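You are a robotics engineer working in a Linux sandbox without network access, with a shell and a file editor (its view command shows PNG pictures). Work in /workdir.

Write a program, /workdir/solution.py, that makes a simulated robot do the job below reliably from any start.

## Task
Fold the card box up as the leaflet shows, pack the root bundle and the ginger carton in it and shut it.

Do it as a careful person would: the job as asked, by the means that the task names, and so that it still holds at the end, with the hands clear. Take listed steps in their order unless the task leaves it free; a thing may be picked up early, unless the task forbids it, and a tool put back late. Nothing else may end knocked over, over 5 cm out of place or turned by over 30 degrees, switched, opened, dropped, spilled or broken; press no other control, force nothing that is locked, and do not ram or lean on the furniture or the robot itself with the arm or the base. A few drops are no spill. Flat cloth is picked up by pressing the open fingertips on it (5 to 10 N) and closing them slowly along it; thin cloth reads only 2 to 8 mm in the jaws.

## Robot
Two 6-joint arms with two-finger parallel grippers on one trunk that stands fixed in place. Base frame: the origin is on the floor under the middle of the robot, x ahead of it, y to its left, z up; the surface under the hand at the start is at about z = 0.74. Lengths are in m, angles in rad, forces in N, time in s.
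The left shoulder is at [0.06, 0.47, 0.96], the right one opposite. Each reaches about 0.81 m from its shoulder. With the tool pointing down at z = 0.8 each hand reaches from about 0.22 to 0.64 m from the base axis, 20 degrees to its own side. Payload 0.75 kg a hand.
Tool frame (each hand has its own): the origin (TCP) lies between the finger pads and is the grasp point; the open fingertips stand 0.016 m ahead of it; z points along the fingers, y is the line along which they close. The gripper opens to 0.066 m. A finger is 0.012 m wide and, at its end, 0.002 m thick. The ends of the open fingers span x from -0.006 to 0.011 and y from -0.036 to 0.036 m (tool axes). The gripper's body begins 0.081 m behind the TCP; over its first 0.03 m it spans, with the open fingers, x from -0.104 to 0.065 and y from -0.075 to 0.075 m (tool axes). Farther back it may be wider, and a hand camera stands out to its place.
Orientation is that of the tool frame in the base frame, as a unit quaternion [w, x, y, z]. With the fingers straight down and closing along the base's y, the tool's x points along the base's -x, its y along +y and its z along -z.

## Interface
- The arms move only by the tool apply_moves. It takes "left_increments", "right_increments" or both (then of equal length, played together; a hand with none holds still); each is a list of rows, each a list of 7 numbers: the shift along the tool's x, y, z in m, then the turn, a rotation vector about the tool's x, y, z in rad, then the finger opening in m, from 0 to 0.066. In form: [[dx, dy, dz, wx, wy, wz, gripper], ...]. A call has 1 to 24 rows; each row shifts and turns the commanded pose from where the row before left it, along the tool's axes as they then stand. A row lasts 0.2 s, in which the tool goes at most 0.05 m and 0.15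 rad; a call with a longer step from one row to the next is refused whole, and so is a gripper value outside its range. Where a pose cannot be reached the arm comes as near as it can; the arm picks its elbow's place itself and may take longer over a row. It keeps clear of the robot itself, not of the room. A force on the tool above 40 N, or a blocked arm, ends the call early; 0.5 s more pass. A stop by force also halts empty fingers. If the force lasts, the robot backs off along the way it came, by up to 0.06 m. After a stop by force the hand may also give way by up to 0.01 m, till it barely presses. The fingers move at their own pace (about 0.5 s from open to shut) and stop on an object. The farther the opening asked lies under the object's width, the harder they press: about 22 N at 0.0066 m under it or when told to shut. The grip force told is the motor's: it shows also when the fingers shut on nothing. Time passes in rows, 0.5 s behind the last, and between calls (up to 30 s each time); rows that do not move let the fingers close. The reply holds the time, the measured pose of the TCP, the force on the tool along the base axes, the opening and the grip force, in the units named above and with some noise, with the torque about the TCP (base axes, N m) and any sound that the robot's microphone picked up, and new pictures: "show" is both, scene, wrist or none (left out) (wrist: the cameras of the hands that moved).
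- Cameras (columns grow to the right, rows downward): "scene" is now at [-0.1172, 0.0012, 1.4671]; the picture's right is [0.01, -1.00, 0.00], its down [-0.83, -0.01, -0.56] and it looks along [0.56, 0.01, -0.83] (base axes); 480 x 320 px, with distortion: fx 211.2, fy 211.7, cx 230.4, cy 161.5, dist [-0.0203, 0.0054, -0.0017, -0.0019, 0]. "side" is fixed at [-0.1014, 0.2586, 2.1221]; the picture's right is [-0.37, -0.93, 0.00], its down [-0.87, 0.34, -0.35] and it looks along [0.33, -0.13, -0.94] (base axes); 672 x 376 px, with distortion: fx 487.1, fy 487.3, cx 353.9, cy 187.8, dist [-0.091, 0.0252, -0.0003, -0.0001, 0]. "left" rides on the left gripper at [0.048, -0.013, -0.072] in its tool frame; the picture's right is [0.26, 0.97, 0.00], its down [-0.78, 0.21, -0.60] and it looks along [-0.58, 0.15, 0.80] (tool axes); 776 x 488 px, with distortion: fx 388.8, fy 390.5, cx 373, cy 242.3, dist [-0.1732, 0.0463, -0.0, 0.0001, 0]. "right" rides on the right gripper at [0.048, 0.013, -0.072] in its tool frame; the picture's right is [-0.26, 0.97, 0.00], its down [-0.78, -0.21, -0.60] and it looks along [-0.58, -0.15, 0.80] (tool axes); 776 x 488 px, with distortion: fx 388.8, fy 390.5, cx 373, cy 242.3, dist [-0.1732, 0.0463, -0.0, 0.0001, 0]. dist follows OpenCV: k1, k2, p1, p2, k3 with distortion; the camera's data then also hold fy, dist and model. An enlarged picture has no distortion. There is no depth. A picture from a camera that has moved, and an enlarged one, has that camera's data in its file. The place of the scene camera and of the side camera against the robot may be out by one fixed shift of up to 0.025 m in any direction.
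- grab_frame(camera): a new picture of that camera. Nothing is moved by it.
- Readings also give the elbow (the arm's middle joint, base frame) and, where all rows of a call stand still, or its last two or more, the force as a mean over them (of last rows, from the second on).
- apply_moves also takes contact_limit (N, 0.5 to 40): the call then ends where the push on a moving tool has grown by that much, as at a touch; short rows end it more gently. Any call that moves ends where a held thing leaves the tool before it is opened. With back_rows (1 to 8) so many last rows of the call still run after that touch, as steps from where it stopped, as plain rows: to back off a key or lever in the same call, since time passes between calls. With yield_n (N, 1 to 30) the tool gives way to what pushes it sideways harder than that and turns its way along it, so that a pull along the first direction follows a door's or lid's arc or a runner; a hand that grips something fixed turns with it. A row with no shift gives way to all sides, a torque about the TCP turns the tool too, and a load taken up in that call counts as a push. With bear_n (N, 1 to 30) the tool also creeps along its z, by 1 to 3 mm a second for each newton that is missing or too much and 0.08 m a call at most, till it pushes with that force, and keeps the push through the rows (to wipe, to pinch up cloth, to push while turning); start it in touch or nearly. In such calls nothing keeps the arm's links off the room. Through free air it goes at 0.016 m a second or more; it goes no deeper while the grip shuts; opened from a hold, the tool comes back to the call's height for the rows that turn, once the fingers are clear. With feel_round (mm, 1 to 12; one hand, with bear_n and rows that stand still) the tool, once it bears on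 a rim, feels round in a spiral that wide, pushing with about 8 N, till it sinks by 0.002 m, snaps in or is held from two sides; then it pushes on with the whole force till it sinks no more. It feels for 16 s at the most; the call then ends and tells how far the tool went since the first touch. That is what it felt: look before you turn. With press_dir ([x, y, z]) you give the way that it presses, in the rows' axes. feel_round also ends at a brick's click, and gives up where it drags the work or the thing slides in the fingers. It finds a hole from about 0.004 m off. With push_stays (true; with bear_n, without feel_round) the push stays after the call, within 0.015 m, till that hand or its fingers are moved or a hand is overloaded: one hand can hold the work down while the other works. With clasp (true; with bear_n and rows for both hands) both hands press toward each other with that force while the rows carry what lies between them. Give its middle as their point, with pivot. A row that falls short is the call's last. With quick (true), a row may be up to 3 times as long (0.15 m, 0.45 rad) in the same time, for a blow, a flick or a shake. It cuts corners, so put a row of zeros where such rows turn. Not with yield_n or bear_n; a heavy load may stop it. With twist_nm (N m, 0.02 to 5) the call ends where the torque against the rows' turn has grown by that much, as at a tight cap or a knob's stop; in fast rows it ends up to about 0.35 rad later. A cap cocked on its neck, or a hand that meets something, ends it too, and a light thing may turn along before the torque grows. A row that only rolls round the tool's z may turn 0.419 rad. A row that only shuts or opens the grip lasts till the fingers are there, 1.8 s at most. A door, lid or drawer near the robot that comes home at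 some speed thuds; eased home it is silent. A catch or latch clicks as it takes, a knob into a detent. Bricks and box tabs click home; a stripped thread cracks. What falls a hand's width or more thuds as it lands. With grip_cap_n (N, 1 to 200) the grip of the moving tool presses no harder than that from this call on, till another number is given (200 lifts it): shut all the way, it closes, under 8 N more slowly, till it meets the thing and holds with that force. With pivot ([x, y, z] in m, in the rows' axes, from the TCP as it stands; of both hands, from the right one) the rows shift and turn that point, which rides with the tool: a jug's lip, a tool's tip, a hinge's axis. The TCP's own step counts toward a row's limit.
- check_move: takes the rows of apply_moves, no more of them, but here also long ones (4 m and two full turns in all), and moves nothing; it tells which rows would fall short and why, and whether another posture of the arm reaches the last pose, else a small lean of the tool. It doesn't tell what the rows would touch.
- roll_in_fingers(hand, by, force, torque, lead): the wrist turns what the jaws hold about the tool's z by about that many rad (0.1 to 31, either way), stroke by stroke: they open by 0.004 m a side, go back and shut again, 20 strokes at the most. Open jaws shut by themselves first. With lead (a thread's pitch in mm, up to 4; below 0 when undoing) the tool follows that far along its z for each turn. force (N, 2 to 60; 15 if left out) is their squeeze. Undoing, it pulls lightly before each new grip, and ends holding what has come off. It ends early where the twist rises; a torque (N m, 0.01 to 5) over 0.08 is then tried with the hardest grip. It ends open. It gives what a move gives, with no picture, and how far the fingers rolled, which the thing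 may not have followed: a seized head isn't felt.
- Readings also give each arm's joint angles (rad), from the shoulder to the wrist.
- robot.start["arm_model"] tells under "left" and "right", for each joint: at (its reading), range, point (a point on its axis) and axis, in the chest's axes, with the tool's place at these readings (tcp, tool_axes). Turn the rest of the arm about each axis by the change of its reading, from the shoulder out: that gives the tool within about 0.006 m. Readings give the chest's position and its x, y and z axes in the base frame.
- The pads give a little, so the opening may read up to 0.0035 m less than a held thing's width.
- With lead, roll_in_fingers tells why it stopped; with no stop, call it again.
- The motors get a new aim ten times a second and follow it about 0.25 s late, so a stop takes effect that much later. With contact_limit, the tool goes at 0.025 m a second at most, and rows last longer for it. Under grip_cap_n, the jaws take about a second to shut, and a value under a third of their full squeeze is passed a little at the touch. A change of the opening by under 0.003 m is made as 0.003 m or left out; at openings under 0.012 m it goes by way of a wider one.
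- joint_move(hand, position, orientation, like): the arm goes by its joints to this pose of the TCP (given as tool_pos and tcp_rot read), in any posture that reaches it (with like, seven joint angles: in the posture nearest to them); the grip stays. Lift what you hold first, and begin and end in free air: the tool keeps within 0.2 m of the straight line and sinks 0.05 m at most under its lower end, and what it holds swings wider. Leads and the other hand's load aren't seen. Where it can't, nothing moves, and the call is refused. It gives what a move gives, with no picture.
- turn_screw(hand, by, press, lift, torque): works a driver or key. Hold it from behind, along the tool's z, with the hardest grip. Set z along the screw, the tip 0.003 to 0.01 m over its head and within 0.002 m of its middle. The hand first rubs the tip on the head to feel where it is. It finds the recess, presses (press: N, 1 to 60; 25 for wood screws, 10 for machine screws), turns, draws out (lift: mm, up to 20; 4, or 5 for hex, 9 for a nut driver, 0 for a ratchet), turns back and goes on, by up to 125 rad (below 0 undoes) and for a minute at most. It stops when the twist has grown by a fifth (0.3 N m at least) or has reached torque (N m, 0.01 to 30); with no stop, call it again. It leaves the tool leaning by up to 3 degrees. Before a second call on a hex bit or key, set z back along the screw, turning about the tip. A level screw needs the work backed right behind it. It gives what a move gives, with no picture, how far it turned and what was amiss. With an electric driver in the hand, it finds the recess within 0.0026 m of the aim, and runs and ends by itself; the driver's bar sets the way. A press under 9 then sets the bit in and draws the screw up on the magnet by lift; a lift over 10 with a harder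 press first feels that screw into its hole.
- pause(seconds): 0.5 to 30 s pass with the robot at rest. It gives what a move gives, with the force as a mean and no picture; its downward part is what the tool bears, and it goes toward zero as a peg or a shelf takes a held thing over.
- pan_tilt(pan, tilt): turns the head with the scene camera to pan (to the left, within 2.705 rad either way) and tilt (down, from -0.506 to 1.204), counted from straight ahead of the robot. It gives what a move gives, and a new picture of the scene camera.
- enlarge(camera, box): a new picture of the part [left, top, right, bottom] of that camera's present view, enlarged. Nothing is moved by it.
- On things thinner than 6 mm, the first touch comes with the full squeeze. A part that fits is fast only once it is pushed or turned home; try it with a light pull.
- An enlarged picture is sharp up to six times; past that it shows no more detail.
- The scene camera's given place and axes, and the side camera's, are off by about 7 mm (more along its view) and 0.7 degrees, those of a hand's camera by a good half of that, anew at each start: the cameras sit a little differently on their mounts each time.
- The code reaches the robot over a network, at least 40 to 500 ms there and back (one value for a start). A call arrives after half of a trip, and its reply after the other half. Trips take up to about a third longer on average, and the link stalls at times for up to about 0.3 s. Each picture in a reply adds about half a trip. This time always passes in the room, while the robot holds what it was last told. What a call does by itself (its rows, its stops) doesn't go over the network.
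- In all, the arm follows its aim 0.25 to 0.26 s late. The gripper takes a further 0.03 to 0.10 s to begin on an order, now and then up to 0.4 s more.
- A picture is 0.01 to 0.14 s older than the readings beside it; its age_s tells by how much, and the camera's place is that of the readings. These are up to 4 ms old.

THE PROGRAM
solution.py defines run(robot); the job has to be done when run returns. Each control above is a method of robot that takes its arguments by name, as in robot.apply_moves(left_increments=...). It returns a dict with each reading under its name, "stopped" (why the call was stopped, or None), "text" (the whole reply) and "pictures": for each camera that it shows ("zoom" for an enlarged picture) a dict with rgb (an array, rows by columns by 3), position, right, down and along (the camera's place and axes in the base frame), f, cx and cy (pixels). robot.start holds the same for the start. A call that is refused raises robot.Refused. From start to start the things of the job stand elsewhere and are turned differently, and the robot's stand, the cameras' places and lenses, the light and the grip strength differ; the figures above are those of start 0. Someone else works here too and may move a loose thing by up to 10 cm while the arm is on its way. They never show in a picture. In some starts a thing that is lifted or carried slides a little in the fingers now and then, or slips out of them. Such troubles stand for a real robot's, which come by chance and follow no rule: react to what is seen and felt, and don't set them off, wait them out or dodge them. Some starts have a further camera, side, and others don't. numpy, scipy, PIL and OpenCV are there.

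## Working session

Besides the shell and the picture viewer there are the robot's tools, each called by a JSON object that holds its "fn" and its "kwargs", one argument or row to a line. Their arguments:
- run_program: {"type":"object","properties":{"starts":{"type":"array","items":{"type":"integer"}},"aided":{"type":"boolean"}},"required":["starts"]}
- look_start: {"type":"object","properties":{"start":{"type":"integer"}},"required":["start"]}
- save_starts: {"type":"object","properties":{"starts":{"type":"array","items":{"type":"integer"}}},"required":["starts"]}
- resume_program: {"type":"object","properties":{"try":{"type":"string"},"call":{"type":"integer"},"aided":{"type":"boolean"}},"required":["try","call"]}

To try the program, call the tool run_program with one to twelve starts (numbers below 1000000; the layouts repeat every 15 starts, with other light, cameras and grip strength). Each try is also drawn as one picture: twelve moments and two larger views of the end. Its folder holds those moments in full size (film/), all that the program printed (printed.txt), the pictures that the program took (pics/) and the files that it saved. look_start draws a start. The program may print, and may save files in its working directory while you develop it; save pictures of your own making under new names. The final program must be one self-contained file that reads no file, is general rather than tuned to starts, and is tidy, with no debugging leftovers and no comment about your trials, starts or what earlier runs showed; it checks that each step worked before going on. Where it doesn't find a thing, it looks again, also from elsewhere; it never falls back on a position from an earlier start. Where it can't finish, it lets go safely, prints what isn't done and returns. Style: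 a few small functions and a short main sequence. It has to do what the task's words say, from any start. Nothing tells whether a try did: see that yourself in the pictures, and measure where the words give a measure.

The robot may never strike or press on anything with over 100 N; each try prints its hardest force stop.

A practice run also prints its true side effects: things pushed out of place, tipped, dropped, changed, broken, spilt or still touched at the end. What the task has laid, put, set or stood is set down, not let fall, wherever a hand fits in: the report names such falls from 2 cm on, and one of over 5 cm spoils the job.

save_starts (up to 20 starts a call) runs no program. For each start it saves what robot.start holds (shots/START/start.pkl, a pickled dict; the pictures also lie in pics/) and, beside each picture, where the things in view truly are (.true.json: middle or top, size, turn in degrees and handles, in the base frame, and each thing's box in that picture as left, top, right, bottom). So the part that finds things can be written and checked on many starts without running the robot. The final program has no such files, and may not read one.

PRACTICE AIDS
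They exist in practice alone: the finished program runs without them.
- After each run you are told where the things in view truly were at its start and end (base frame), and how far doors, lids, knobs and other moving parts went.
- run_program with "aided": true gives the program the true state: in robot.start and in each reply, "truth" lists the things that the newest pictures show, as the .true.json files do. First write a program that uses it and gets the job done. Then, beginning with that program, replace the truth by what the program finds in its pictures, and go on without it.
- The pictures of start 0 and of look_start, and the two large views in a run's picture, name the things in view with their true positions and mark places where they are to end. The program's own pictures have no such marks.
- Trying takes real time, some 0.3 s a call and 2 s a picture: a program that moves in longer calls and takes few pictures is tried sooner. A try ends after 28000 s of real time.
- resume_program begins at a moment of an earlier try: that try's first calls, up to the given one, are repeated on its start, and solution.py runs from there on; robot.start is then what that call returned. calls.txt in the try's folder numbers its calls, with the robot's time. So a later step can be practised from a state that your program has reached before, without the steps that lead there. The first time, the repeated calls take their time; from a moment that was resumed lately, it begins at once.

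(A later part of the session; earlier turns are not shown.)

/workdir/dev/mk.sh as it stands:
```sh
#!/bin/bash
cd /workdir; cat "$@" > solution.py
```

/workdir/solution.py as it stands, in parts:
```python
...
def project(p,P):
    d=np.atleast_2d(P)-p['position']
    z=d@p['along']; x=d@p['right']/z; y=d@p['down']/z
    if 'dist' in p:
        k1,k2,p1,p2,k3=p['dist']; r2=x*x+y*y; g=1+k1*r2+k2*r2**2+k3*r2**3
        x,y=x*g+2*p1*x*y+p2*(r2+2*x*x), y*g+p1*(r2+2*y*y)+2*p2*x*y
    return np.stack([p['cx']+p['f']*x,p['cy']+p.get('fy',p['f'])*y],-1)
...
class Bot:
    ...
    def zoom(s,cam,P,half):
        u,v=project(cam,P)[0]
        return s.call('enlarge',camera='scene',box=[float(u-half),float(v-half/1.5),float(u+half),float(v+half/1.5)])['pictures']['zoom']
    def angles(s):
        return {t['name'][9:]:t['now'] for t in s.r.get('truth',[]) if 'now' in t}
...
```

```bash
cd /workdir
cat > dev/a_base.py <<'E'
import numpy as np
import cv2
from scipy import ndimage
from scipy.optimize import least_squares
from scipy.spatial.transform import Rotation

HANDS = ("left", "right")
SIDE = {"left": 1.0, "right": -1.0}
TABLE = 0.74
CARD = 0.003
UP = np.array([0.0, 0.0, 1.0])


class Failed(Exception):
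    """A step of the job could not be completed."""


# ---------------------------------------------------------------- geometry

def vec(*values):
    return np.array(values, float)


def unit(v):
    return v / np.linalg.norm(v, axis=-1, keepdims=True)


def turn(rotvec):
    return cv2.Rodrigues(np.asarray(rotvec, float))[0]


def rotvec(R):
    return Rotation.from_matrix(R).as_rotvec()


def about(axis, angle):
    c, s = np.cos(angle), np.sin(angle)
    if axis == 0:
        return np.array([[1, 0, 0], [0, c, -s], [0, s, c]])
    if axis == 1:
        return np.array([[c, 0, s], [0, 1, 0], [-s, 0, c]])
    return np.array([[c, -s, 0], [s, c, 0], [0, 0, 1]])


def wrap(angle):
    return (angle + np.pi) % (2 * np.pi) - np.pi


def attitude(heading, tilt, roll):
    """Tool axes: fingers tilted from straight down towards a heading, then rolled (degrees)."""
    heading, tilt, roll = np.radians([heading, tilt, roll])
    return about(2, heading) @ about(1, -tilt) @ about(2, roll) @ np.diag([-1.0, 1.0, -1.0])


# ---------------------------------------------------------------- arm kinematics

UPPER_ARM, UPPER_BEND, FOREARM, WRIST_TO_TCP, TIP = 0.3059, 0.1961, 0.3, 0.1997, 0.016
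TOOL_AT_ZERO = np.array([[0.0, 0, 1], [0, 1, 0], [-1, 0, 0]])
JOINT_RANGE = np.array([[-3.05, 3.05], [-1.81, 1.22], [0.04, 3.1], [-3.05, 3.05], [-1.83, 2.19], [-3.05, 3.05]])


def shoulder(hand):
    return vec(0.06, 0.47 * SIDE[hand], 0.96)


def chain(hand, q):
    """Elbow, wrist, TCP, tool axes and joint axes for six joint angles."""
    s = SIDE[hand]
    waist = about(2, -s * q[0])
    elbow = shoulder(hand) + waist @ vec(np.sin(q[1] + UPPER_BEND), 0, np.cos(q[1] + UPPER_BEND)) * UPPER_ARM
    fore = waist @ about(1, q[1] + q[2] - np.pi / 2) @ about(0, -s * q[3])
    wrist = elbow + fore[:, 0] * FOREARM
    R = fore @ about(1, q[4]) @ about(0, -s * q[5]) @ TOOL_AT_ZERO
    axes = np.array([-s * UP, waist[:, 1], waist[:, 1], -s * fore[:, 0], fore[:, 1], -s * R[:, 2]])
    return elbow, wrist, wrist + R[:, 2] * WRIST_TO_TCP, R, axes


def forward(hand, q):
    return chain(hand, q)[2:4]


def jacobian(hand, q):
    elbow, wrist, tcp, R, axes = chain(hand, q)
    points = np.array([shoulder(hand), shoulder(hand), elbow, wrist, wrist, wrist])
    return np.cross(axes, tcp + R[:, 2] * TIP - points).T


def inverse(hand, p, R, near=None):
    """Joint angles for a TCP pose, in the posture nearest to `near`; None where it is out of reach."""
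    s = SIDE[hand]
    d = p - R[:, 2] * WRIST_TO_TCP - shoulder(hand)
    azimuth, out, span = np.arctan2(d[1], d[0]), np.hypot(d[0], d[1]), np.linalg.norm(d)
    if not 0.1 < span < UPPER_ARM + FOREARM - 0.002:
        return None
    lean = np.arctan2(out, d[2]) - np.arccos((UPPER_ARM ** 2 + span ** 2 - FOREARM ** 2) / (2 * UPPER_ARM * span))
    pitch = np.arctan2(UPPER_ARM * np.cos(lean) - d[2], out - UPPER_ARM * np.sin(lean))
    M = (about(2, azimuth) @ about(1, pitch)).T @ R @ TOOL_AT_ZERO.T
    bend = np.arccos(np.clip(M[0, 0], -1, 1))
    roll, spin = np.arctan2(M[1, 0], -M[2, 0]), np.arctan2(M[0, 1], M[0, 2])
    arm = [-s * azimuth, lean - UPPER_BEND, pitch + np.pi / 2 - lean + UPPER_BEND]
    postures = [vec(*arm, wrap(flip - s * roll), sign * bend, wrap(flip - s * spin))
                for flip, sign in ((0, 1), (np.pi, -1))]
    if near is None:
        return postures[0]
    return min(postures, key=lambda q: np.abs(q - near)[3:].sum())


def in_range(q, margin=0.0):
    return q is not None and bool(np.all(q > JOINT_RANGE[:, 0] + margin) and np.all(q < JOINT_RANGE[:, 1] - margin))
E
cat > dev/b_rig.py <<'E'


# ---------------------------------------------------------------- motion

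OPEN = 0.066
PLAY_MIDDLE = vec(0.0, 0.024, 0.006, 0.0, 0.001, 0.0)
PLAY_HALF = vec(0.005, 0.020, 0.011, 0.004, 0.005, 0.004)
JOINT_STIFFNESS = vec(500, 135, 135, 50, 50, 20)


class Arm:
    """One arm: its calibration, its readings and the pose that it was last told."""

    def __init__(self, hand, reply):
        self.hand = hand
        self.errors = np.zeros(15)      # joint offsets, base shift, camera shift, camera turn
        self.read(reply)
        self.told = forward(hand, self.q)
        self.sense = np.zeros(6)        # the way that each joint last ran
        self.grip = self.width
        self.aim = self.pose()
        self.push = np.zeros(3)

    def read(self, reply):
        w, x, y, z = reply[self.hand + "_tcp_rot"]
        joints = np.array(reply[self.hand + "_joint angles"])[[0, 1, 3, 4, 5, 6]]
        fine = inverse(self.hand, np.array(reply[self.hand + "_tool_pos"]),
                       Rotation.from_quat([x, y, z, w]).as_matrix(), joints)
        self.q = fine if fine is not None and np.abs(fine - joints).max() < 0.02 else joints
        self.width = reply[self.hand + "_gripper_width"]
        self.force = np.array(reply[self.hand + "_ft_force"])

    def pose(self):
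        """Where the middle between the fingertips truly is, and the tool's axes."""
        p, R = forward(self.hand, self.q + self.errors[:6])
        return p + self.errors[6:9] + R[:, 2] * TIP, R

    def joints(self, tip, R, near=None):
        """The joint readings at which the fingertips truly have this pose."""
        near = None if near is None else near + self.errors[:6]
        q = inverse(self.hand, tip - R[:, 2] * TIP - self.errors[6:9], R, near)
        return q - self.errors[:6] if in_range(q) else None

    def commands(self, path):
        """Poses to command so that the tips follow a path, allowing for the play in the joints."""
        last, result = self.q, []
        for tip, R, grip, push in path:
            q = self.joints(tip, R, last)
            if q is None:
                raise Failed("the %s hand cannot reach %s" % (self.hand, np.round(tip, 3)))
            self.sense = np.clip(self.sense + (q - last) / 0.0015, -1, 1)
            load = jacobian(self.hand, q).T @ push / JOINT_STIFFNESS
            result.append((*forward(self.hand, q - PLAY_MIDDLE + PLAY_HALF * self.sense + load), grip))
            last = q
        return result

    def line(self, tip, R=None, grip=None, push=(0, 0, 0), step=0.02, rows=1, start=None):
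        """A straight path from the last aim."""
        tip0, R0, _, push0 = start or (*self.aim, self.grip, self.push)
        R = R0 if R is None else R
        grip = (start[2] if start else self.grip) if grip is None else grip
        w = rotvec(R0.T @ R)
        n = int(max(rows, np.ceil(np.linalg.norm(tip - tip0) / step), np.ceil(np.linalg.norm(w) / 0.11)))
        return [(tip0 + (tip - tip0) * t, R0 @ turn(w * t), grip, push0 + (np.array(push) - push0) * t)
                for t in np.arange(1, n + 1) / n]


def increments(start, poses, parts):
    """Rows for apply_moves; the step to each pose is cut into so many parts."""
    (p, R), rows = start, []
    for (p1, R1, grip), n in zip(poses, parts):
        shift, w = (p1 - p) / n, rotvec(R.T @ R1) / n
        for i in range(n):
            rows.append([*map(float, (R @ turn(w * i)).T @ shift), *map(float, w), float(np.clip(grip, 0, OPEN))])
        p, R = p1, R1
    return rows


def parts_needed(start, poses):
    poses = [start] + poses
    return [int(max(np.linalg.norm(b[0] - a[0]) / 0.048, np.linalg.norm(rotvec(a[1].T @ b[1])) / 0.145)) + 1
            for a, b in zip(poses, poses[1:])]


class Rig:
    """Both arms, moved by the true places of their fingertips."""

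    def __init__(self, robot):
        self.robot = robot
        self.reply = robot.start
        self.arms = {hand: Arm(hand, robot.start) for hand in HANDS}
        self.heard = ""

    def __getitem__(self, hand):
        return self.arms[hand]

    def call(self, control, **arguments):
        self.reply = getattr(self.robot, control)(**arguments)
        if "left_tool_pos" in self.reply:
            for arm in self.arms.values():
                arm.read(self.reply)
        self.heard += self.reply["text"]
        return self.reply

    def jump(self, hand, tip, R):
        """Go through free air by the joints."""
        arm = self[hand]
        q = arm.joints(np.array(tip), R)
        if q is None:
            raise Failed("the %s hand cannot reach %s" % (hand, np.round(tip, 3)))
        p, told = forward(hand, q - PLAY_MIDDLE)
        x, y, z, w = Rotation.from_matrix(told).as_quat()
        self.call("joint_move", hand=hand, position=p.tolist(), orientation=[w, x, y, z],
                  like=np.insert(q, 2, 0.0).tolist())
        arm.told, arm.aim, arm.push = (p, told), (np.array(tip, float), R), np.zeros(3)
        arm.sense = np.clip((q - arm.q) / PLAY_HALF, -1, 1)

    def follow(self, paths, **options):
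        """Play a path for one hand or both. A stop ends it, and False is returned."""
        n = max(map(len, paths.values()))
        paths = {hand: path + path[-1:] * (n - len(path)) for hand, path in paths.items()}
        poses = {hand: self[hand].commands(path) for hand, path in paths.items()}
        parts = np.max([parts_needed(self[hand].told, poses[hand]) for hand in paths], axis=0)
        rows = {hand: increments(self[hand].told, poses[hand], parts) for hand in paths}
        for hand, path in paths.items():
            arm = self[hand]
            arm.told, arm.aim, arm.grip, arm.push = poses[hand][-1][:2], path[-1][:2], path[-1][2], path[-1][3]
        for first in range(0, parts.sum(), 24):
            chunk = {hand + "_increments": rows[hand][first:first + 24] for hand in paths}
            if self.call("apply_moves", **chunk, **options)["stopped"]:
                print("stopped:", self.reply["stopped"])
                for hand in paths:
                    arm = self[hand]
                    arm.told, arm.aim, arm.push = forward(hand, arm.q), arm.pose(), np.zeros(3)
                return False
        return True

    def move(self, hand, tip, R=None, **how):
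        return self.follow({hand: self[hand].line(np.array(tip, float), R, **how)})
E
cat > dev/c_vis.py <<'E'


# ---------------------------------------------------------------- cameras

class View:
    """A picture with its camera's pose and lens."""

    def __init__(self, picture, position=None, axes=None):
        self.picture = picture
        self.rgb = picture["rgb"]
        self.position = np.array(picture["position"]) if position is None else position
        self.axes = np.stack([picture[k] for k in ("right", "down", "along")], 1) if axes is None else axes
        self.focal = vec(picture["f"], picture.get("fy", picture["f"]))
        self.centre = vec(picture["cx"], picture["cy"])
        self.dist = np.array(picture.get("dist", np.zeros(5)), float)

    def moved(self, x):
        return View(self.picture, self.position + x[:3], turn(x[3:6]) @ self.axes)

    def project(self, points):
        d = (points - self.position) @ self.axes
        x, y = np.clip(d[..., :2] / np.maximum(d[..., 2:], 1e-3), -2, 2).T
        k1, k2, p1, p2, k3 = self.dist
        r2 = x * x + y * y
        gain = 1 + r2 * (k1 + r2 * (k2 + r2 * k3))
        bent = np.stack([x * gain + 2 * p1 * x * y + p2 * (r2 + 2 * x * x),
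                         y * gain + 2 * p2 * x * y + p1 * (r2 + 2 * y * y)]).T
        return bent * self.focal + self.centre

    def on_plane(self, pixels, z):
        K = np.array([[self.focal[0], 0, self.centre[0]], [0, self.focal[1], self.centre[1]], [0, 0, 1]])
        flat = cv2.undistortPointsIter(np.array(pixels, float).reshape(-1, 1, 2), K, self.dist, None, None,
                                       (cv2.TERM_CRITERIA_COUNT, 30, 0)).reshape(-1, 2)
        rays = np.c_[flat, np.ones(len(flat))] @ self.axes.T
        return self.position + rays * (z - self.position[2]) / rays[:, 2:]

    def card_or_table(self):
        """+1 where the picture shows brown card, -1 where it shows the blue table, else 0."""
        rgb = cv2.GaussianBlur(self.rgb.astype(np.float32), (0, 0), 0.8)
        r, g, b = rgb.transpose(2, 0, 1)
        warm = (r - b) / (r + g + b + 30)
        return ((warm > 0.05) & (r > 1.02 * g) & (r > 45)).astype(np.float32) - ((warm < -0.035) & (b > 45))

    def card_level(self):
        rgb = self.rgb.astype(np.float32)
        return cv2.GaussianBlur(rgb[..., 0] - 0.6 * rgb[..., 2], (0, 0), 0.7)


def sample(image, pixels):
    return ndimage.map_coordinates(image, [pixels[..., 1], pixels[..., 0]], order=1)


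# ---------------------------------------------------------------- the flat blank

HALF_OUTLINE = [
    (0, -178.3), (24, -178.3), (26, -181.4), (58, -181.4), (60, -178.3), (71.1, -178.3), (74.1, -131.3),
    (74.1, -126.2), (78, -126.2), (78, -82), (76.5, -74.4), (80.1, -74.4), (80.1, -134), (113, -134), (123, -114),
    (123, -74.4), (124.6, -74.4), (124.6, 74.4), (122.8, 74.4), (122.8, 108.7), (112.8, 128.8), (79.8, 128.8),
    (79.8, 74.4), (76.7, 74.4), (76.7, 125.8), (73.2, 125.8), (73.2, 131.5), (80, 133), (88, 138), (96, 147),
    (104, 159), (112.3, 175), (112.3, 245.7), (73.2, 260.9), (73.2, 268.5), (67.3, 268.5), (55.8, 307.5), (0, 307.5)]
OUTLINE = np.array(HALF_OUTLINE + [(-x, y) for x, y in HALF_OUTLINE[-2:0:-1]]) / 1000
SLOTS = [np.array([(s * 24, -72.6), (s * 24, -68.2), (s * 60, -68.2), (s * 60, -72.6)][::s]) / 1000 for s in (1, -1)]


def edge_points(polygons, step=0.004):
    """Points along the edges of flat polygons, and the outward normals there."""
    points, normals = [], []
    for polygon in polygons:
        for a, b in zip(polygon, np.roll(polygon, -1, 0)):
            length = np.linalg.norm(b - a)
            if length >= 0.008:
                d = (b - a) / length
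                for t in np.linspace(0.002, length - 0.002, int((length - 0.004) / step) + 2)[1:-1]:
                    points.append([*(a + d * t), 0.0])
                    normals.append([d[1], -d[0], 0.0])
    return np.array(points), np.array(normals)


EDGE, EDGE_NORMAL = edge_points([OUTLINE] + SLOTS)
EDGE_IS_OUTER = np.array([cv2.pointPolygonTest(np.float32(OUTLINE * 1000), tuple(p[:2] * 1000), True) < -6
                          for p in EDGE + EDGE_NORMAL * 0.01])


def placed(pose, points, z=TABLE):
    """Points of the box's own frame in the base frame, for a box pose (x, y, yaw)."""
    return np.asarray(points) @ about(2, pose[2]).T + vec(pose[0], pose[1], z)


def find_blank(view):
    """Search the whole table for the flat blank; returns its pose and how well it matches."""
    cell = 0.004
    xs, ys = np.arange(-0.25, 1.15, cell), np.arange(-0.9, 0.9, cell)
    grid = np.stack(np.broadcast_arrays(xs[:, None], ys[None], TABLE + CARD), -1)
    top = sample(view.card_or_table(), view.project(grid)) * ((xs > 0.08) & (xs < 0.85))[:, None]
    best, half = (-1, None), 85
    for yaw in np.radians(np.arange(-180, 180, 3)):
        shape = np.zeros((2 * half + 1,) * 2, np.uint8)
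        corners = (OUTLINE @ about(2, yaw)[:2, :2].T / cell + half)[:, ::-1]
        cv2.fillPoly(shape, [np.int32(np.round(corners * 8))], 1, shift=3)
        template = 2.0 * shape - cv2.dilate(shape, np.ones((9, 9))) - 0.7 * cv2.erode(shape, np.ones((9, 9)))
        score = cv2.matchTemplate(np.float32(top), np.float32(template), cv2.TM_CCORR) / np.abs(template).sum()
        i, j = np.unravel_index(score.argmax(), score.shape)
        if score[i, j] > best[0]:
            best = score[i, j], vec(xs[i + half], ys[j + half], yaw)
    return best[1], best[0]


def nearest_edges(level, usable, pixels, outward, reach):
    """Where the card's level drops most steeply along each outward line, and whether that is a clear edge."""
    steps = np.arange(-reach - 1, reach + 1.01, 0.5)
    lines = pixels[:, None] + outward[:, None] * steps[:, None]
    profile = sample(level, lines)
    drop = profile[:, :-2] - profile[:, 2:]
    k, i = np.clip(drop.argmax(1), 1, drop.shape[1] - 2), np.arange(len(pixels))
    a, b, c = drop[i, k - 1], drop[i, k], drop[i, k + 1]
    offset = steps[k + 1] + 0.5 * np.clip(0.5 * (a - c) / np.minimum(a - 2 * b + c, -1e-6), -1, 1)
    return pixels + outward * offset[:, None], (b > 7) & (sample(usable, lines).min(1) > 0.99)


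def fit_outline(view, projector, x, spread, usable, coarse=True):
    """Fit parameters x, by which projector(x, points) draws the flat blank, to its outline in a picture."""
    start, colours, level = x.copy(), view.card_or_table() * usable, view.card_level()
    rim, out = EDGE[EDGE_IS_OUTER][::2], EDGE_NORMAL[EDGE_IS_OUTER][::2]
    scale = view.focal[0] / np.linalg.norm(view.position - vec(0.4, 0, TABLE))
    for width in (0.012, 0.005) if coarse else ():
        blurred = cv2.GaussianBlur(colours, (0, 0), min(max(width * scale * 0.7, 1), 1000 * width))
        probes, sign = np.r_[rim - out * width, rim + out * width], np.repeat([1, -1], len(rim))
        x = least_squares(lambda x: np.r_[1 - sample(blurred, projector(x, probes)) * sign, (x - start) / spread],
                          x, x_scale=spread, max_nfev=30).x
    for reach in (8, 4, 2.5):
        pixels = projector(x, EDGE)
        along = unit(projector(x, EDGE + np.cross(EDGE_NORMAL, UP) * 0.001) - pixels + 1e-9)
        outward = np.c_[along[:, 1], -along[:, 0]]
        outward *= np.sign(((projector(x, EDGE + EDGE_NORMAL * 0.001) - pixels) * outward).sum(1))[:, None]
        found, good = nearest_edges(level, usable, pixels, outward, reach)
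        good &= EDGE_IS_OUTER | (reach < 5)
        fit = least_squares(lambda x: np.r_[((projector(x, EDGE[good]) - found[good]) * outward[good]).sum(1),
                                            0.3 * (x - start) / spread],
                            x, loss="cauchy", f_scale=reach / 4, x_scale=spread)
        x = fit.x
    return x, int((np.abs(fit.fun[:-len(x)]) < 0.8).sum()), fit.jac


def not_fingers(view):
    """Mask of a hand camera's picture without the dark fingers."""
    dark = np.uint8(cv2.GaussianBlur(view.rgb, (0, 0), 1.5).max(2) < 55)
    return 1 - np.float32(cv2.dilate(cv2.morphologyEx(dark, cv2.MORPH_OPEN, np.ones((11, 11))), np.ones((9, 9))))


def locate_camera(view, pose, usable, search=0.0):
    """Find a camera's true pose from the blank that it sees."""
    def projector(x, points):
        return view.moved(x).project(placed(pose, points, TABLE + CARD))

    x = np.zeros(6)
    if search:
        blurred = cv2.GaussianBlur(view.card_or_table() * usable, (0, 0), 12)
        rim, out = EDGE[EDGE_IS_OUTER][::2], EDGE_NORMAL[EDGE_IS_OUTER][::2]
        probes, sign = np.r_[rim - out * 0.012, rim + out * 0.012], np.repeat([1, -1], len(rim))
        swings = np.arange(-search, search + 0.01, 0.03)
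        guesses = [np.r_[0, 0, 0, view.axes @ vec(a, b, c)] for a in swings for b in swings for c in (-0.06, 0, 0.06)]
        x = max(guesses, key=lambda x: sample(blurred, projector(x, probes)) @ sign)
    x, count, weight = fit_outline(view, projector, x, np.repeat([0.02, 0.1], 3), usable)
    return view.moved(x), count, np.linalg.cholesky(weight.T @ weight).T


# ---------------------------------------------------------------- calibration

ERROR_SPREAD = np.r_[np.radians([1.0, 1.0, 1.0, 2.0, 2.0, 3.0]), [0.006] * 3, [0.005] * 3, np.radians([0.5] * 3)]


def camera_mount(hand):
    """A hand camera's nominal place and axes in the tool frame."""
    s = SIDE[hand]
    right, along = unit(vec(0.2588 * s, 0.9659, 0)), unit(vec(-0.5776, 0.1548 * s, 0.8015))
    return vec(0.0483, -0.0129 * s, -0.072), np.stack([right, np.cross(along, right), along], 1)


def camera_pose(hand, q, errors):
    p, R = forward(hand, q + errors[:6])
    place, axes = camera_mount(hand)
    return p + errors[6:9] + R @ (place + errors[9:12]), R @ turn(errors[12:]) @ axes


def hand_view(rig, hand):
    picture = rig.call("grab_frame", camera=hand)["pictures"][hand]
    return View(picture, *camera_pose(hand, rig[hand].q, rig[hand].errors))


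def solve_errors(rig, sights, pose):
    """Fit both arms' errors and the blank's pose to the camera poses found from the blank."""
    def misfit(x):
        out = [x[:15] / ERROR_SPREAD, x[15:30] / ERROR_SPREAD, (x[30:] - pose) / vec(0.03, 0.03, 0.05)]
        for hand, q, position, axes, weight in sights:
            p, R = camera_pose(hand, q, x[:15] if hand == "left" else x[15:30])
            yaw = about(2, x[32])
            gap = np.r_[yaw.T @ (p - vec(x[30], x[31], 0)) - position, rotvec(yaw.T @ R @ axes.T)]
            out.append(weight @ gap)
        return np.concatenate(out)

    start = np.r_[rig["left"].errors, rig["right"].errors, pose]
    fit = least_squares(misfit, start, x_scale=np.r_[ERROR_SPREAD, ERROR_SPREAD, 0.01, 0.01, 0.02], loss="soft_l1",
                        f_scale=2.0)
    rig["left"].errors, rig["right"].errors = fit.x[:15], fit.x[15:30]
    return fit.x[30:], np.abs(fit.fun[33:]).reshape(-1, 6).max(1)


def sight(rig, hand, pose):
    """One calibration picture: joint readings, and the camera's pose in the blank's frame with its weight."""
    view = hand_view(rig, hand)
    view, count, weight = locate_camera(view, pose, not_fingers(view), search=0.12)
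    if count < 90:
        return None
    back = about(2, -pose[2])
    rotate = np.kron(np.eye(2), back)
    cover = rotate @ np.linalg.inv(weight.T @ weight) @ rotate.T * 0.25 + np.diag(np.repeat([3e-4, 1e-3], 3) ** 2)
    return (hand, rig[hand].q.copy(), back @ (view.position - vec(pose[0], pose[1], 0)), back @ view.axes,
            np.linalg.cholesky(np.linalg.inv(cover)).T)


def park(rig, hand):
    rig.jump(hand, vec(0.27, 0.5 * SIDE[hand], 1.02), attitude(0, 0, 0))


def look_pose(arm, target, heading, tilt, roll, distance):
    """A hand pose from which its camera looks at a target past the open fingers."""
    R = attitude(heading, tilt, roll)
    place, axes = camera_mount(arm.hand)
    return target - R @ axes @ unit(vec(0, -0.15, 1)) * distance + R @ (vec(0, 0, TIP) - place), R


CALIBRATION_LOOKS = [(50, 5, 0), (55, 5, 90), (60, 30, 160), (95, 40, 90), (10, 35, 100), (10, 30, -80), (60, 0, -100),
                     (100, 25, -60)]


def calibrate(rig, pose):
    sights = []
    for hand in HANDS:
        s, arm = SIDE[hand], rig[hand]
        target = placed(pose, vec(0, 0.04, 0))
        target[:2] = np.clip(target[:2], [0.36, -0.1], [0.45, 0.1])
        for heading, tilt, roll in CALIBRATION_LOOKS:
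            tip, R = look_pose(arm, target, -s * heading, tilt, s * roll, 0.27)
            tip[:] = np.clip(tip[0], 0.27, 0.45), tip[1], max(tip[2], 0.86)
            for _ in range(20):
                q = arm.joints(tip, R)
                if in_range(q, 0.1) and q[2] > 0.7:
                    break
                tip[1] += s * 0.015
            else:
                continue
            rig.jump(hand, tip, R)
            seen = sight(rig, hand, pose)
            if seen:
                sights.append(seen)
                pose, misses = solve_errors(rig, sights, pose)
        park(rig, hand)
    print("calibration", len(sights), np.round(misses, 1))
    return pose
E
cat > dev/dbg.py <<'E'


import pickle, os
np.set_printoptions(precision=4, suppress=True, linewidth=170)
def ncalls(rig): return getattr(rig,'n',0)
_call=Rig.call
def _counted(self,control,**a):
    r=_call(self,control,**a); self.n=ncalls(self)+1
    for l in r['text'].split('\n'):
        if not l.startswith(('left','right','time_s','chest','head')) and 'f, cx and cy' not in l and l.strip(): print('   TEXT',self.n,l[:260])
    return r
Rig.call=_counted
def save(rig,name,**extra):
    st=dict(arms={h:a.__dict__ for h,a in rig.arms.items()},extra=extra,n=ncalls(rig))
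    pickle.dump(st,open(name+'.pkl','wb')); print('CHECKPOINT',name,'call',ncalls(rig))
def load(rig,f):
    st=pickle.load(open(f,'rb')); rig.n=st['n']
    for h in HANDS: rig[h].__dict__.update(st['arms'][h])
    return st['extra']
def show(rig,h,tag=''):
    a=rig[h]; p,R=a.pose()
    print(tag,h[0],'#%d'%ncalls(rig),'aim',np.round(a.aim[0]*1000,1),'err',np.round((p-a.aim[0])*1000,1),'rot',np.round(np.degrees(rotvec(R@a.aim[1].T)),1),'F',a.force,'w',a.width)
def short(n): return ''.join(w[0] for w in n[9:].split()) if n[9:]!='lid' else 'lid'
def truth(rig,tag='',cam='scene'):
    r=rig.call('grab_frame',camera=cam); T=r.get('truth',[])
    print(tag,'#%d'%ncalls(rig),'t',r.get('time_s'),{short(t['name']):t['now'] for t in T if 'now' in t and abs(t['now'])>0.4},[(t['centre'],t['yaw'],t['tilt']) for t in T if t['name']=='card box'])
def snap(rig,P,half=40,cam='scene'):
    if not hasattr(rig,'cams'): rig.cams={}
    if cam not in rig.cams: rig.cams[cam]=View(rig.call('grab_frame',camera=cam)['pictures'][cam])
    u,v=rig.cams[cam].project(np.array(P))
    return rig.call('enlarge',camera=cam,box=[float(u-half),float(v-half/1.5),float(u+half),float(v+half/1.5)])['pictures']['zoom']
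E
cat > dev/e4.py <<'E'
def run(robot):
    rig=Rig(robot)
    for h in HANDS: park(rig,h)
    v=View(rig.call('pan_tilt',pan=0.0,tilt=0.95)['pictures']['scene'])
    pose,sc=find_blank(v); print(pose,sc)
    pose=calibrate(rig,pose); print(pose)
    for h in HANDS: print(h,np.degrees(rig[h].errors[:6]),rig[h].errors[6:12]*1000,np.degrees(rig[h].errors[12:]))
    save(rig,'cal',pose=pose)
E
cat > dev/t1.py <<'E'
for f in 'a_base b_rig c_vis'.split(): exec(open(f'/workdir/dev/{f}.py').read())
import pickle,json,time
P=json.load(open('/workdir/dev/poses.json'))
for s in range(15):
    d=pickle.load(open(f'/workdir/shots/{s}/start.pkl','rb')); t=time.time()
    p,sc=find_blank(View(d['pictures']['scene'])); print(s,np.round((p-P[s])*[1000,1000,57.3]),round(sc,2),round(time.time()-t,1))
    if s<3:
      for h in HANDS:
        a=Arm(h,d); c=View(d['pictures'][h]); p,R=camera_pose(h,a.q,a.errors); print(np.round((p-c.position)*1000,1),np.round(np.degrees(rotvec(R@c.axes.T)),2))
E
python3 dev/t1.py; dev/mk.sh dev/a_base.py dev/b_rig.py dev/c_vis.py dev/dbg.py dev/e4.py
```

```text
0 [ 9. 21.  1.] 0.77 0.2
[-0.4 -0.3 -0.8] [-0.02 -0.03  0.13]
[0.6 0.2 0.8] [-0.08 -0.03 -0.17]
1 [-10.  -4.   0.] 0.79 0.2
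[-0.1 -0.3 -0.6] [ 0.1  -0.17  0.16]
[-0.2  0.6  0.3] [-0.05 -0.12 -0.13]
2 [ 3.  7. -0.] 0.83 0.2
[ 0.1 -0.2 -0.6] [ 0.01 -0.08  0.07]
[0.1 0.4 0.5] [ 0.08  0.08 -0.21]
3 [ 10. -27.   0.] 0.68 0.2
4 [ -9. -14.   1.] 0.77 0.2
5 [-17.  17.  -0.] 0.84 0.2
6 [ 23. -30.  -0.] 0.71 0.2
7 [28.  2.  1.] 0.79 0.2
8 [ 19. -30.   2.] 0.75 0.2
9 [-11.   5.  -1.] 0.8 0.2
10 [  1. -23.   1.] 0.82 0.2
11 [21.  8. -2.] 0.75 0.2
12 [-25.   3.  -1.] 0.73 0.2
13 [  1. -10.   1.] 0.63 0.2
14 [ 9. 14.  1.] 0.87 0.2
```

{"fn": "run_program", "kwargs": {
  "starts": [3],
  "aided": true
}}

```text
start 3: the program ran to its end; ended at 65 s after 37 calls; force stops 0; side effects: none; picture: runs/006_start3/film.png
truly, at the start (base frame, m): card box middle [0.312, -0.005, 0.741], turned -72.0 degrees; root bundle middle [0.394, 0.244, 0.751], turned -130.0 degrees; card box inside top [0.313, -0.005, 0.743], turned -72.0 degrees; ginger carton middle [0.518, -0.225, 0.75], turned 176.0 degrees; card box right side middle [0.342, -0.101, 0.741], turned to -0.0 degrees (shut 90.0, open 0.0); card box right back ear middle [0.438, -0.07, 0.741], turned to 0.0 degrees (shut 90.0, open 0.0); card box right front ear middle [0.245, -0.132, 0.741], turned to -0.0 degrees (shut 90.0, open 0.0); card box left back ear middle [0.376, 0.121, 0.741], turned to 0.0 degrees (shut 90.0, open 0.0); card box left side middle [0.281, 0.09, 0.741], turned to -0.0 degrees (shut 90.0, open 0.0); card box back wall middle [0.407, 0.025, 0.741], turned to -0.0 degrees (shut 90.0, open 0.0); card box left lid wing middle [0.474, 0.142, 0.741], turned to 0.0 degrees (shut 90.0, open 0.0); card box right lid wing middle [0.529, -0.03, 0.741], turned to 0.0 degrees (shut 90.0, open 0.0); card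 box front wall middle [0.216, -0.036, 0.741], turned to -0.0 degrees (shut 90.0, open 0.0); card box left front ear middle [0.183, 0.059, 0.741], turned to -0.0 degrees (shut 90.0, open 0.0); card box wall top middle [0.19, -0.045, 0.741], turned to -0.0 degrees (shut 90.0, open 0.0); card box lid middle [0.498, 0.055, 0.741], turned to 0.0 degrees (shut 90.0, open 0.0)
truly, at the end (base frame, m): card box middle [0.312, -0.005, 0.741], turned -72.0 degrees; root bundle middle [0.394, 0.244, 0.751], turned -130.0 degrees; card box inside top [0.313, -0.005, 0.743], turned -72.0 degrees; ginger carton middle [0.518, -0.225, 0.75], turned 176.0 degrees; box leaflet middle [0.654, 0.437, 0.873], turned -86.0 degrees
truly, parts that move: card box right side turns from 90 (shut) to 0 (open) degrees: -0 at the start, -0 to -0 on the way, -0 at the end; card box right back ear turns from 90 (shut) to 0 (open) degrees: 0 at the start, 0 to 0 on the way, 0 at the end; card box right front ear turns from 90 (shut) to 0 (open) degrees: -0 at the start, -0 to -0 on the way, -0 at the end; card box left back ear turns from 90 (shut) to 0 (open) degrees: 0 at the start, 0 to 0 on the way, 0 at the end; card box left side turns from 90 (shut) to 0 (open) degrees: -0 at the start, -0 to -0 on the way, -0 at the end; card box back wall turns from 90 (shut) to 0 (open) degrees: -0 at the start, -0 to -0 on the way, -0 at the end; card box left lid wing turns from 90 (shut) to 0 (open) degrees: 0 at the start, 0 to 0 on the way, 0 at the end; card box right lid wing turns from 90 (shut) to 0 (open) degrees: 0 at the start, 0 to 0 on the way, 0 at the end
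[ 0.322  -0.032  -1.2566] 0.6892989809385948
   TEXT 5 taken
   TEXT 7 taken
   TEXT 9 taken
   TEXT 11 taken
   TEXT 13 taken
   TEXT 15 taken
   TEXT 17 taken
   TEXT 19 taken
   TEXT 22 taken
   TEXT 24 taken
   TEXT 26 taken
   TEXT 28 taken
   TEXT 30 taken
   TEXT 32 taken
   TEXT 34 taken
   TEXT 36 taken
calibration 16 [2.6 0.7 2.7 0.5 3.4 2.  1.5 7.  2.3 4.  2.2 4.4 3.2 4.4 3.4 4. ]
[ 0.3167 -0.0052 -1.2572]
left [-0.6708  0.2741 -0.461   0.9137  0.06   -0.1036] [ 0.2015 -0.7204  0.9645  5.1971 -2.2918 -4.9349] [-0.2593  0.0808  0.0115]
right [-0.564   0.2439 -0.0762  0.5382 -0.5821  0.9217] [-0.1983  0.7283  0.2639 -0.5966  2.2943 -1.8982] [ 0.1039 -0.1409  0.0051]
CHECKPOINT cal call 37
```

```bash
cd /workdir; cat > dev/t2.py <<'E'
for f in 'a_base b_rig c_vis'.split(): exec(open(f'/workdir/dev/{f}.py').read())
import pickle
np.set_printoptions(precision=3, suppress=True, linewidth=170)
log=pickle.load(open('/workdir/runs/005_start14/log.pkl','rb'))[9:]
pose0=vec(0.4013,0.0376,0.142)
for h in HANDS:
    M=[];Q=[]
    for t,r in log:
        if t!=h: continue
        a=Arm(h,r); c=View(r['pictures'][h]); p,R=forward(h,a.q)
        M.append(R.T@(c.position-p)); Q.append(Rotation.from_matrix(R.T@c.axes))
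    print(h,np.mean(M,0)*1000,np.std(M,0)*1000,np.round(Rotation.concatenate(Q).mean().as_matrix(),4).tolist(),np.degrees(rotvec(Rotation.concatenate(Q).mean().as_matrix()@camera_mount(h)[1].T)))
class F:
    def __init__(s,r): s.arms={h:Arm(h,r) for h in HANDS}; s.r=r
    def __getitem__(s,h): return s.arms[h]
    def call(s,*a,**k): return s.r
S=[];S2=[]
for h,r in log:
    f=F(r); s=sight(f,h,pose0)
    if s is None: print('none'); continue
    S.append(s)
    c=View(r['pictures'][h]); pl,ax=camera_mount(h); R=c.axes@ax.T; R=Rotation.from_matrix(R).as_matrix()
    S2.append((s[0],inverse(h,c.position-R@pl,R,s[1]))+s[2:])
for s in (S,S2):
    f=F(log[0][1]); p,m=solve_errors(f,s,pose0); print(p,m,m.mean())
    for h in HANDS: print(h,np.degrees(f[h].errors[:6]),f[h].errors[6:12]*1000,np.degrees(f[h].errors[12:]))
E
python3 dev/t2.py; cat runs/006_start3/calls.txt | head -12
```

```text
left [ 48.283 -12.768 -72.5  ] [0.339 0.334 0.184] [[0.2561, -0.7758, -0.5767], [0.9666, 0.2057, 0.1526], [0.0003, -0.5966, 0.8026]] [0.042 0.094 0.159]
right [ 48.135  13.091 -71.488] [0.418 0.579 0.175] [[-0.2557, -0.7756, -0.5771], [0.9668, -0.2054, -0.1523], [-0.0005, -0.5969, 0.8023]] [-0.048  0.071 -0.185]
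[0.405 0.036 0.139] [1.687 1.499 1.012 1.736 0.711 0.626 1.643 1.26  0.893 1.541 1.17  0.967 1.47  1.227 1.861 1.526 1.366 1.147 1.561 2.13  1.38  0.934 1.202 1.451 0.906 1.13  1.316 1.76
 1.389 1.545 0.908 1.654 1.32  0.999 0.815 1.084 1.068 1.426 0.97  2.197 1.216 1.751 1.372 2.056] 1.3381991060584273
left [-0.021  0.109 -0.647  1.087 -0.497 -0.401] [ 0.94   0.627 -1.38  -4.185 -2.338 -0.221] [0.13  0.7   0.039]
right [ 0.488 -0.017 -0.117 -1.266 -1.062  4.454] [-1.081 -0.555 -0.219  2.387  1.858 -6.452] [-0.472  0.204  0.09 ]
[0.405 0.036 0.139] [0.751 0.577 0.318 1.962 1.003 0.508 0.821 1.233 0.261 1.715 1.086 1.006 0.97  1.355 2.224 1.922 1.332 0.948 1.468 1.917 1.174 0.58  0.941 1.007 0.758 1.875 1.233 1.192
 0.635 1.058 1.053 1.409 0.953 0.78  0.893 0.468 1.46  1.159 0.316 1.42  1.333 0.819 0.933 1.656] 1.1018400558058032
left [-0.035  0.105 -0.71   1.067 -0.492 -0.26 ] [ 0.801  0.508 -1.938 -4.069 -2.314  0.121] [0.086 0.606 0.035]
right [ 0.413  0.044 -0.19  -1.347 -1.061  4.625] [-0.961 -0.434  1.001  2.546  1.758 -6.105] [-0.454  0.128  0.093]
1 2.1 s joint_move
2 4.1 s joint_move
3 5.4 s pan_tilt
4 8.1 s joint_move
5 8.4 s grab_frame
6 10.9 s joint_move
7 11.2 s grab_frame
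8 13.4 s joint_move
9 13.7 s grab_frame
10 17.2 s joint_move
11 17.5 s grab_frame
12 21.1 s joint_move
```

```bash
cd /workdir; python3 - <<'E'
import re
s=open('dev/c_vis.py').read()
s=s.replace('''    right, along = unit(vec(0.2588 * s, 0.9659, 0)), unit(vec(-0.5776, 0.1548 * s, 0.8015))
''','''    right = unit(vec(0.2559 * s, 0.9667, 0))
    along = unit(vec(-0.597 * right[1], 0.597 * right[0], 0.8024))
''').replace('vec(0.0483, -0.0129 * s, -0.072)','vec(0.0482, -0.0129 * s, -0.072)')
s=s.replace('''    picture = rig.call("grab_frame", camera=hand)["pictures"][hand]
    return View(picture, *camera_pose(hand, rig[hand].q, rig[hand].errors))
''','''    """A new picture of a hand's camera with its calibrated pose, and the joint readings that belong to it."""
    view = View(rig.call("grab_frame", camera=hand)["pictures"][hand])
    place, axes = camera_mount(hand)
    R = Rotation.from_matrix(view.axes @ axes.T).as_matrix()
    q = inverse(hand, view.position - R @ place, R, rig[hand].q)
    q = rig[hand].q if q is None else q
    return View(view.picture, *camera_pose(hand, q, rig[hand].errors)), q
''').replace("    view = hand_view(rig, hand)\n","    view, q = hand_view(rig, hand)\n").replace("rig[hand].q.copy(), back","q, back")
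open('dev/c_vis.py','w').write(s)
E
cat > dev/off.py <<'E'
import pickle,json,glob,sys,time
for f in 'a_base b_rig c_vis'.split(): exec(open(f'/workdir/dev/{f}.py').read())
np.set_printoptions(precision=3, suppress=True, linewidth=170)
def loadpic(f):
    p={k:(np.array(v) if isinstance(v,list) else v) for k,v in json.load(open(f[:-4]+'.json')).items()}
    p['rgb']=cv2.imread(f)[:,:,::-1].copy(); return p
class Fake:
    def __init__(s,r=None):
        r=r or pickle.load(open('/workdir/shots/0/start.pkl','rb'))
        s.arms={h:Arm(h,r) for h in HANDS}; s.r=r
    def __getitem__(s,h): return s.arms[h]
    def call(s,*a,**k): return s.r
POSES=np.array(json.load(open('/workdir/dev/poses.json')))
E
cat > dev/t2.py <<'E'
exec(open('/workdir/dev/off.py').read())
f=Fake(); S=[]; pose=POSES[3]; I=[]
for fn in sorted(glob.glob('/workdir/runs/006_start3/pics/*.png'))[4:]:
    h=fn[:-4].split('_')[-1]
    if h not in HANDS: continue
    p=loadpic(fn); f.r={'pictures':{h:p}}
    s=sight(f,h,pose); S.append(s); I.append(cv2.resize(p['rgb'],(388,244)))
    print(h,s[1],p['age_s'],np.sqrt(np.diag(np.linalg.inv(s[4].T@s[4])))*1000)
p,m=solve_errors(f,S,pose); print(p,m)
for h in HANDS: print(h,np.degrees(f[h].errors[:6]),f[h].errors[6:12]*1000,np.degrees(f[h].errors[12:]))
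for hand,q,position,axes,weight in S:
    P,R=camera_pose(hand,q,f[hand].errors); yaw=about(2,p[2])
    print(hand,1000*np.r_[yaw.T @ (P - vec(p[0], p[1], 0)) - position, rotvec(yaw.T @ R @ axes.T)])
cv2.imwrite('/tmp/a.png',np.vstack([np.hstack(I[i:i+4]) for i in range(0,16,4)])[:,:,::-1])
E
python3 dev/t2.py
```

```text
left [ 1.094  0.456  1.444 -0.021  1.145  0.23 ] 0.029 [0.395 0.38  0.354 1.238 1.332 1.105]
left [ 1.138  0.791  0.842 -0.023  1.406  1.738] 0.042 [0.525 0.349 0.386 1.17  1.785 1.1  ]
left [ 1.036  0.455  1.524 -0.006  0.659  2.773] 0.031 [0.496 0.385 0.315 1.226 1.631 1.06 ]
left [ 0.828  0.273  2.043  1.013  0.581 -0.069] 0.05 [0.355 0.387 0.42  1.184 1.422 1.156]
left [ 1.311  0.352  1.766 -0.756  0.872 -2.944] 0.022 [0.781 0.697 0.84  2.715 3.367 1.502]
left [ 1.308  0.349  1.87  -0.686  0.818  0.181] 0.042 [0.369 0.428 0.421 1.174 1.291 1.305]
left [ 0.872  0.819  0.782 -0.017  1.528 -1.922] 0.021 [0.564 0.389 0.348 1.321 1.94  1.123]
left [ 0.655  0.608  1.402  0.449  0.996 -2.364] 0.05 [0.366 0.338 0.383 1.161 1.438 1.165]
right [ 1.077  0.417  1.518 -0.019  1.115  0.219] 0.035 [0.477 0.338 0.35  1.119 1.648 1.094]
right [ 1.138  0.798  0.823 -0.018  1.433  1.716] 0.047 [0.435 0.414 0.355 1.317 1.466 1.15 ]
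right [1.019 0.404 1.592 0.028 0.644 2.706] 0.021 [0.663 0.539 0.31  1.577 2.187 1.138]
right [ 0.803  0.229  2.084  1.034  0.616 -0.129] 0.018 [0.37  0.323 0.388 1.143 1.338 1.061]
right [ 1.307  0.305  1.838 -0.762  0.86  -2.941] 0.047 [1.533 0.709 1.243 2.917 6.808 1.609]
right [ 1.302  0.305  1.929 -0.69   0.801  0.165] 0.046 [0.389 0.319 0.387 1.153 1.304 1.144]
right [ 0.881  0.822  0.772 -0.012  1.547 -1.937] 0.023 [0.531 0.583 0.479 1.521 2.061 1.261]
right [ 0.639  0.574  1.449  0.458  0.993 -2.415] 0.033 [0.317 0.443 0.398 1.181 1.292 1.297]
[ 0.316 -0.005 -1.256] [0.888 1.201 0.629 1.038 0.536 0.711 0.614 0.875 0.934 2.178 2.426 4.166 3.378 4.002 2.363 4.121]
left [-0.645  0.233 -0.494  0.83   0.21   0.206] [ 0.305 -0.741 -0.419  5.392 -2.202 -5.324] [-0.298 -0.034  0.002]
right [-0.47   0.193 -0.024  0.51  -0.608  1.065] [-0.491  0.73   1.505 -0.503  2.251 -1.078] [ 0.157 -0.196  0.01 ]
left [-0.212  0.028 -0.151  0.116 -1.165  0.184]
left [ 0.07   0.172  0.434 -0.54   0.193  0.017]
left [ 0.257  0.013  0.101 -0.34   1.035  0.086]
left [-0.178  0.085  0.067  0.128 -0.101 -1.201]
left [ 0.342 -0.334 -0.455  0.634  1.455 -0.537]
left [ 0.152  0.228  0.198 -0.865  0.109 -0.225]
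left [-0.091  0.018 -0.187 -0.226  0.46   0.396]
left [-0.158 -0.237 -0.317  0.61  -0.393  0.253]
right [ 0.552  0.272  0.25  -0.507  1.536  0.237]
right [ 0.707  1.105  0.964 -2.556  1.457 -1.954]
right [-0.308  0.63  -0.031 -3.541 -0.279 -0.308]
right [-0.315 -1.384 -1.129 -0.192  1.326  2.254]
right [-2.104  0.633  0.154 -4.866 -4.404  1.102]
right [-0.904  0.629  1.191 -1.941  4.663  0.999]
right [ 1.605  0.754 -0.761 -2.489  4.105 -0.32 ]
right [ 0.51  -1.573 -1.621  0.85   1.381  0.988]
```

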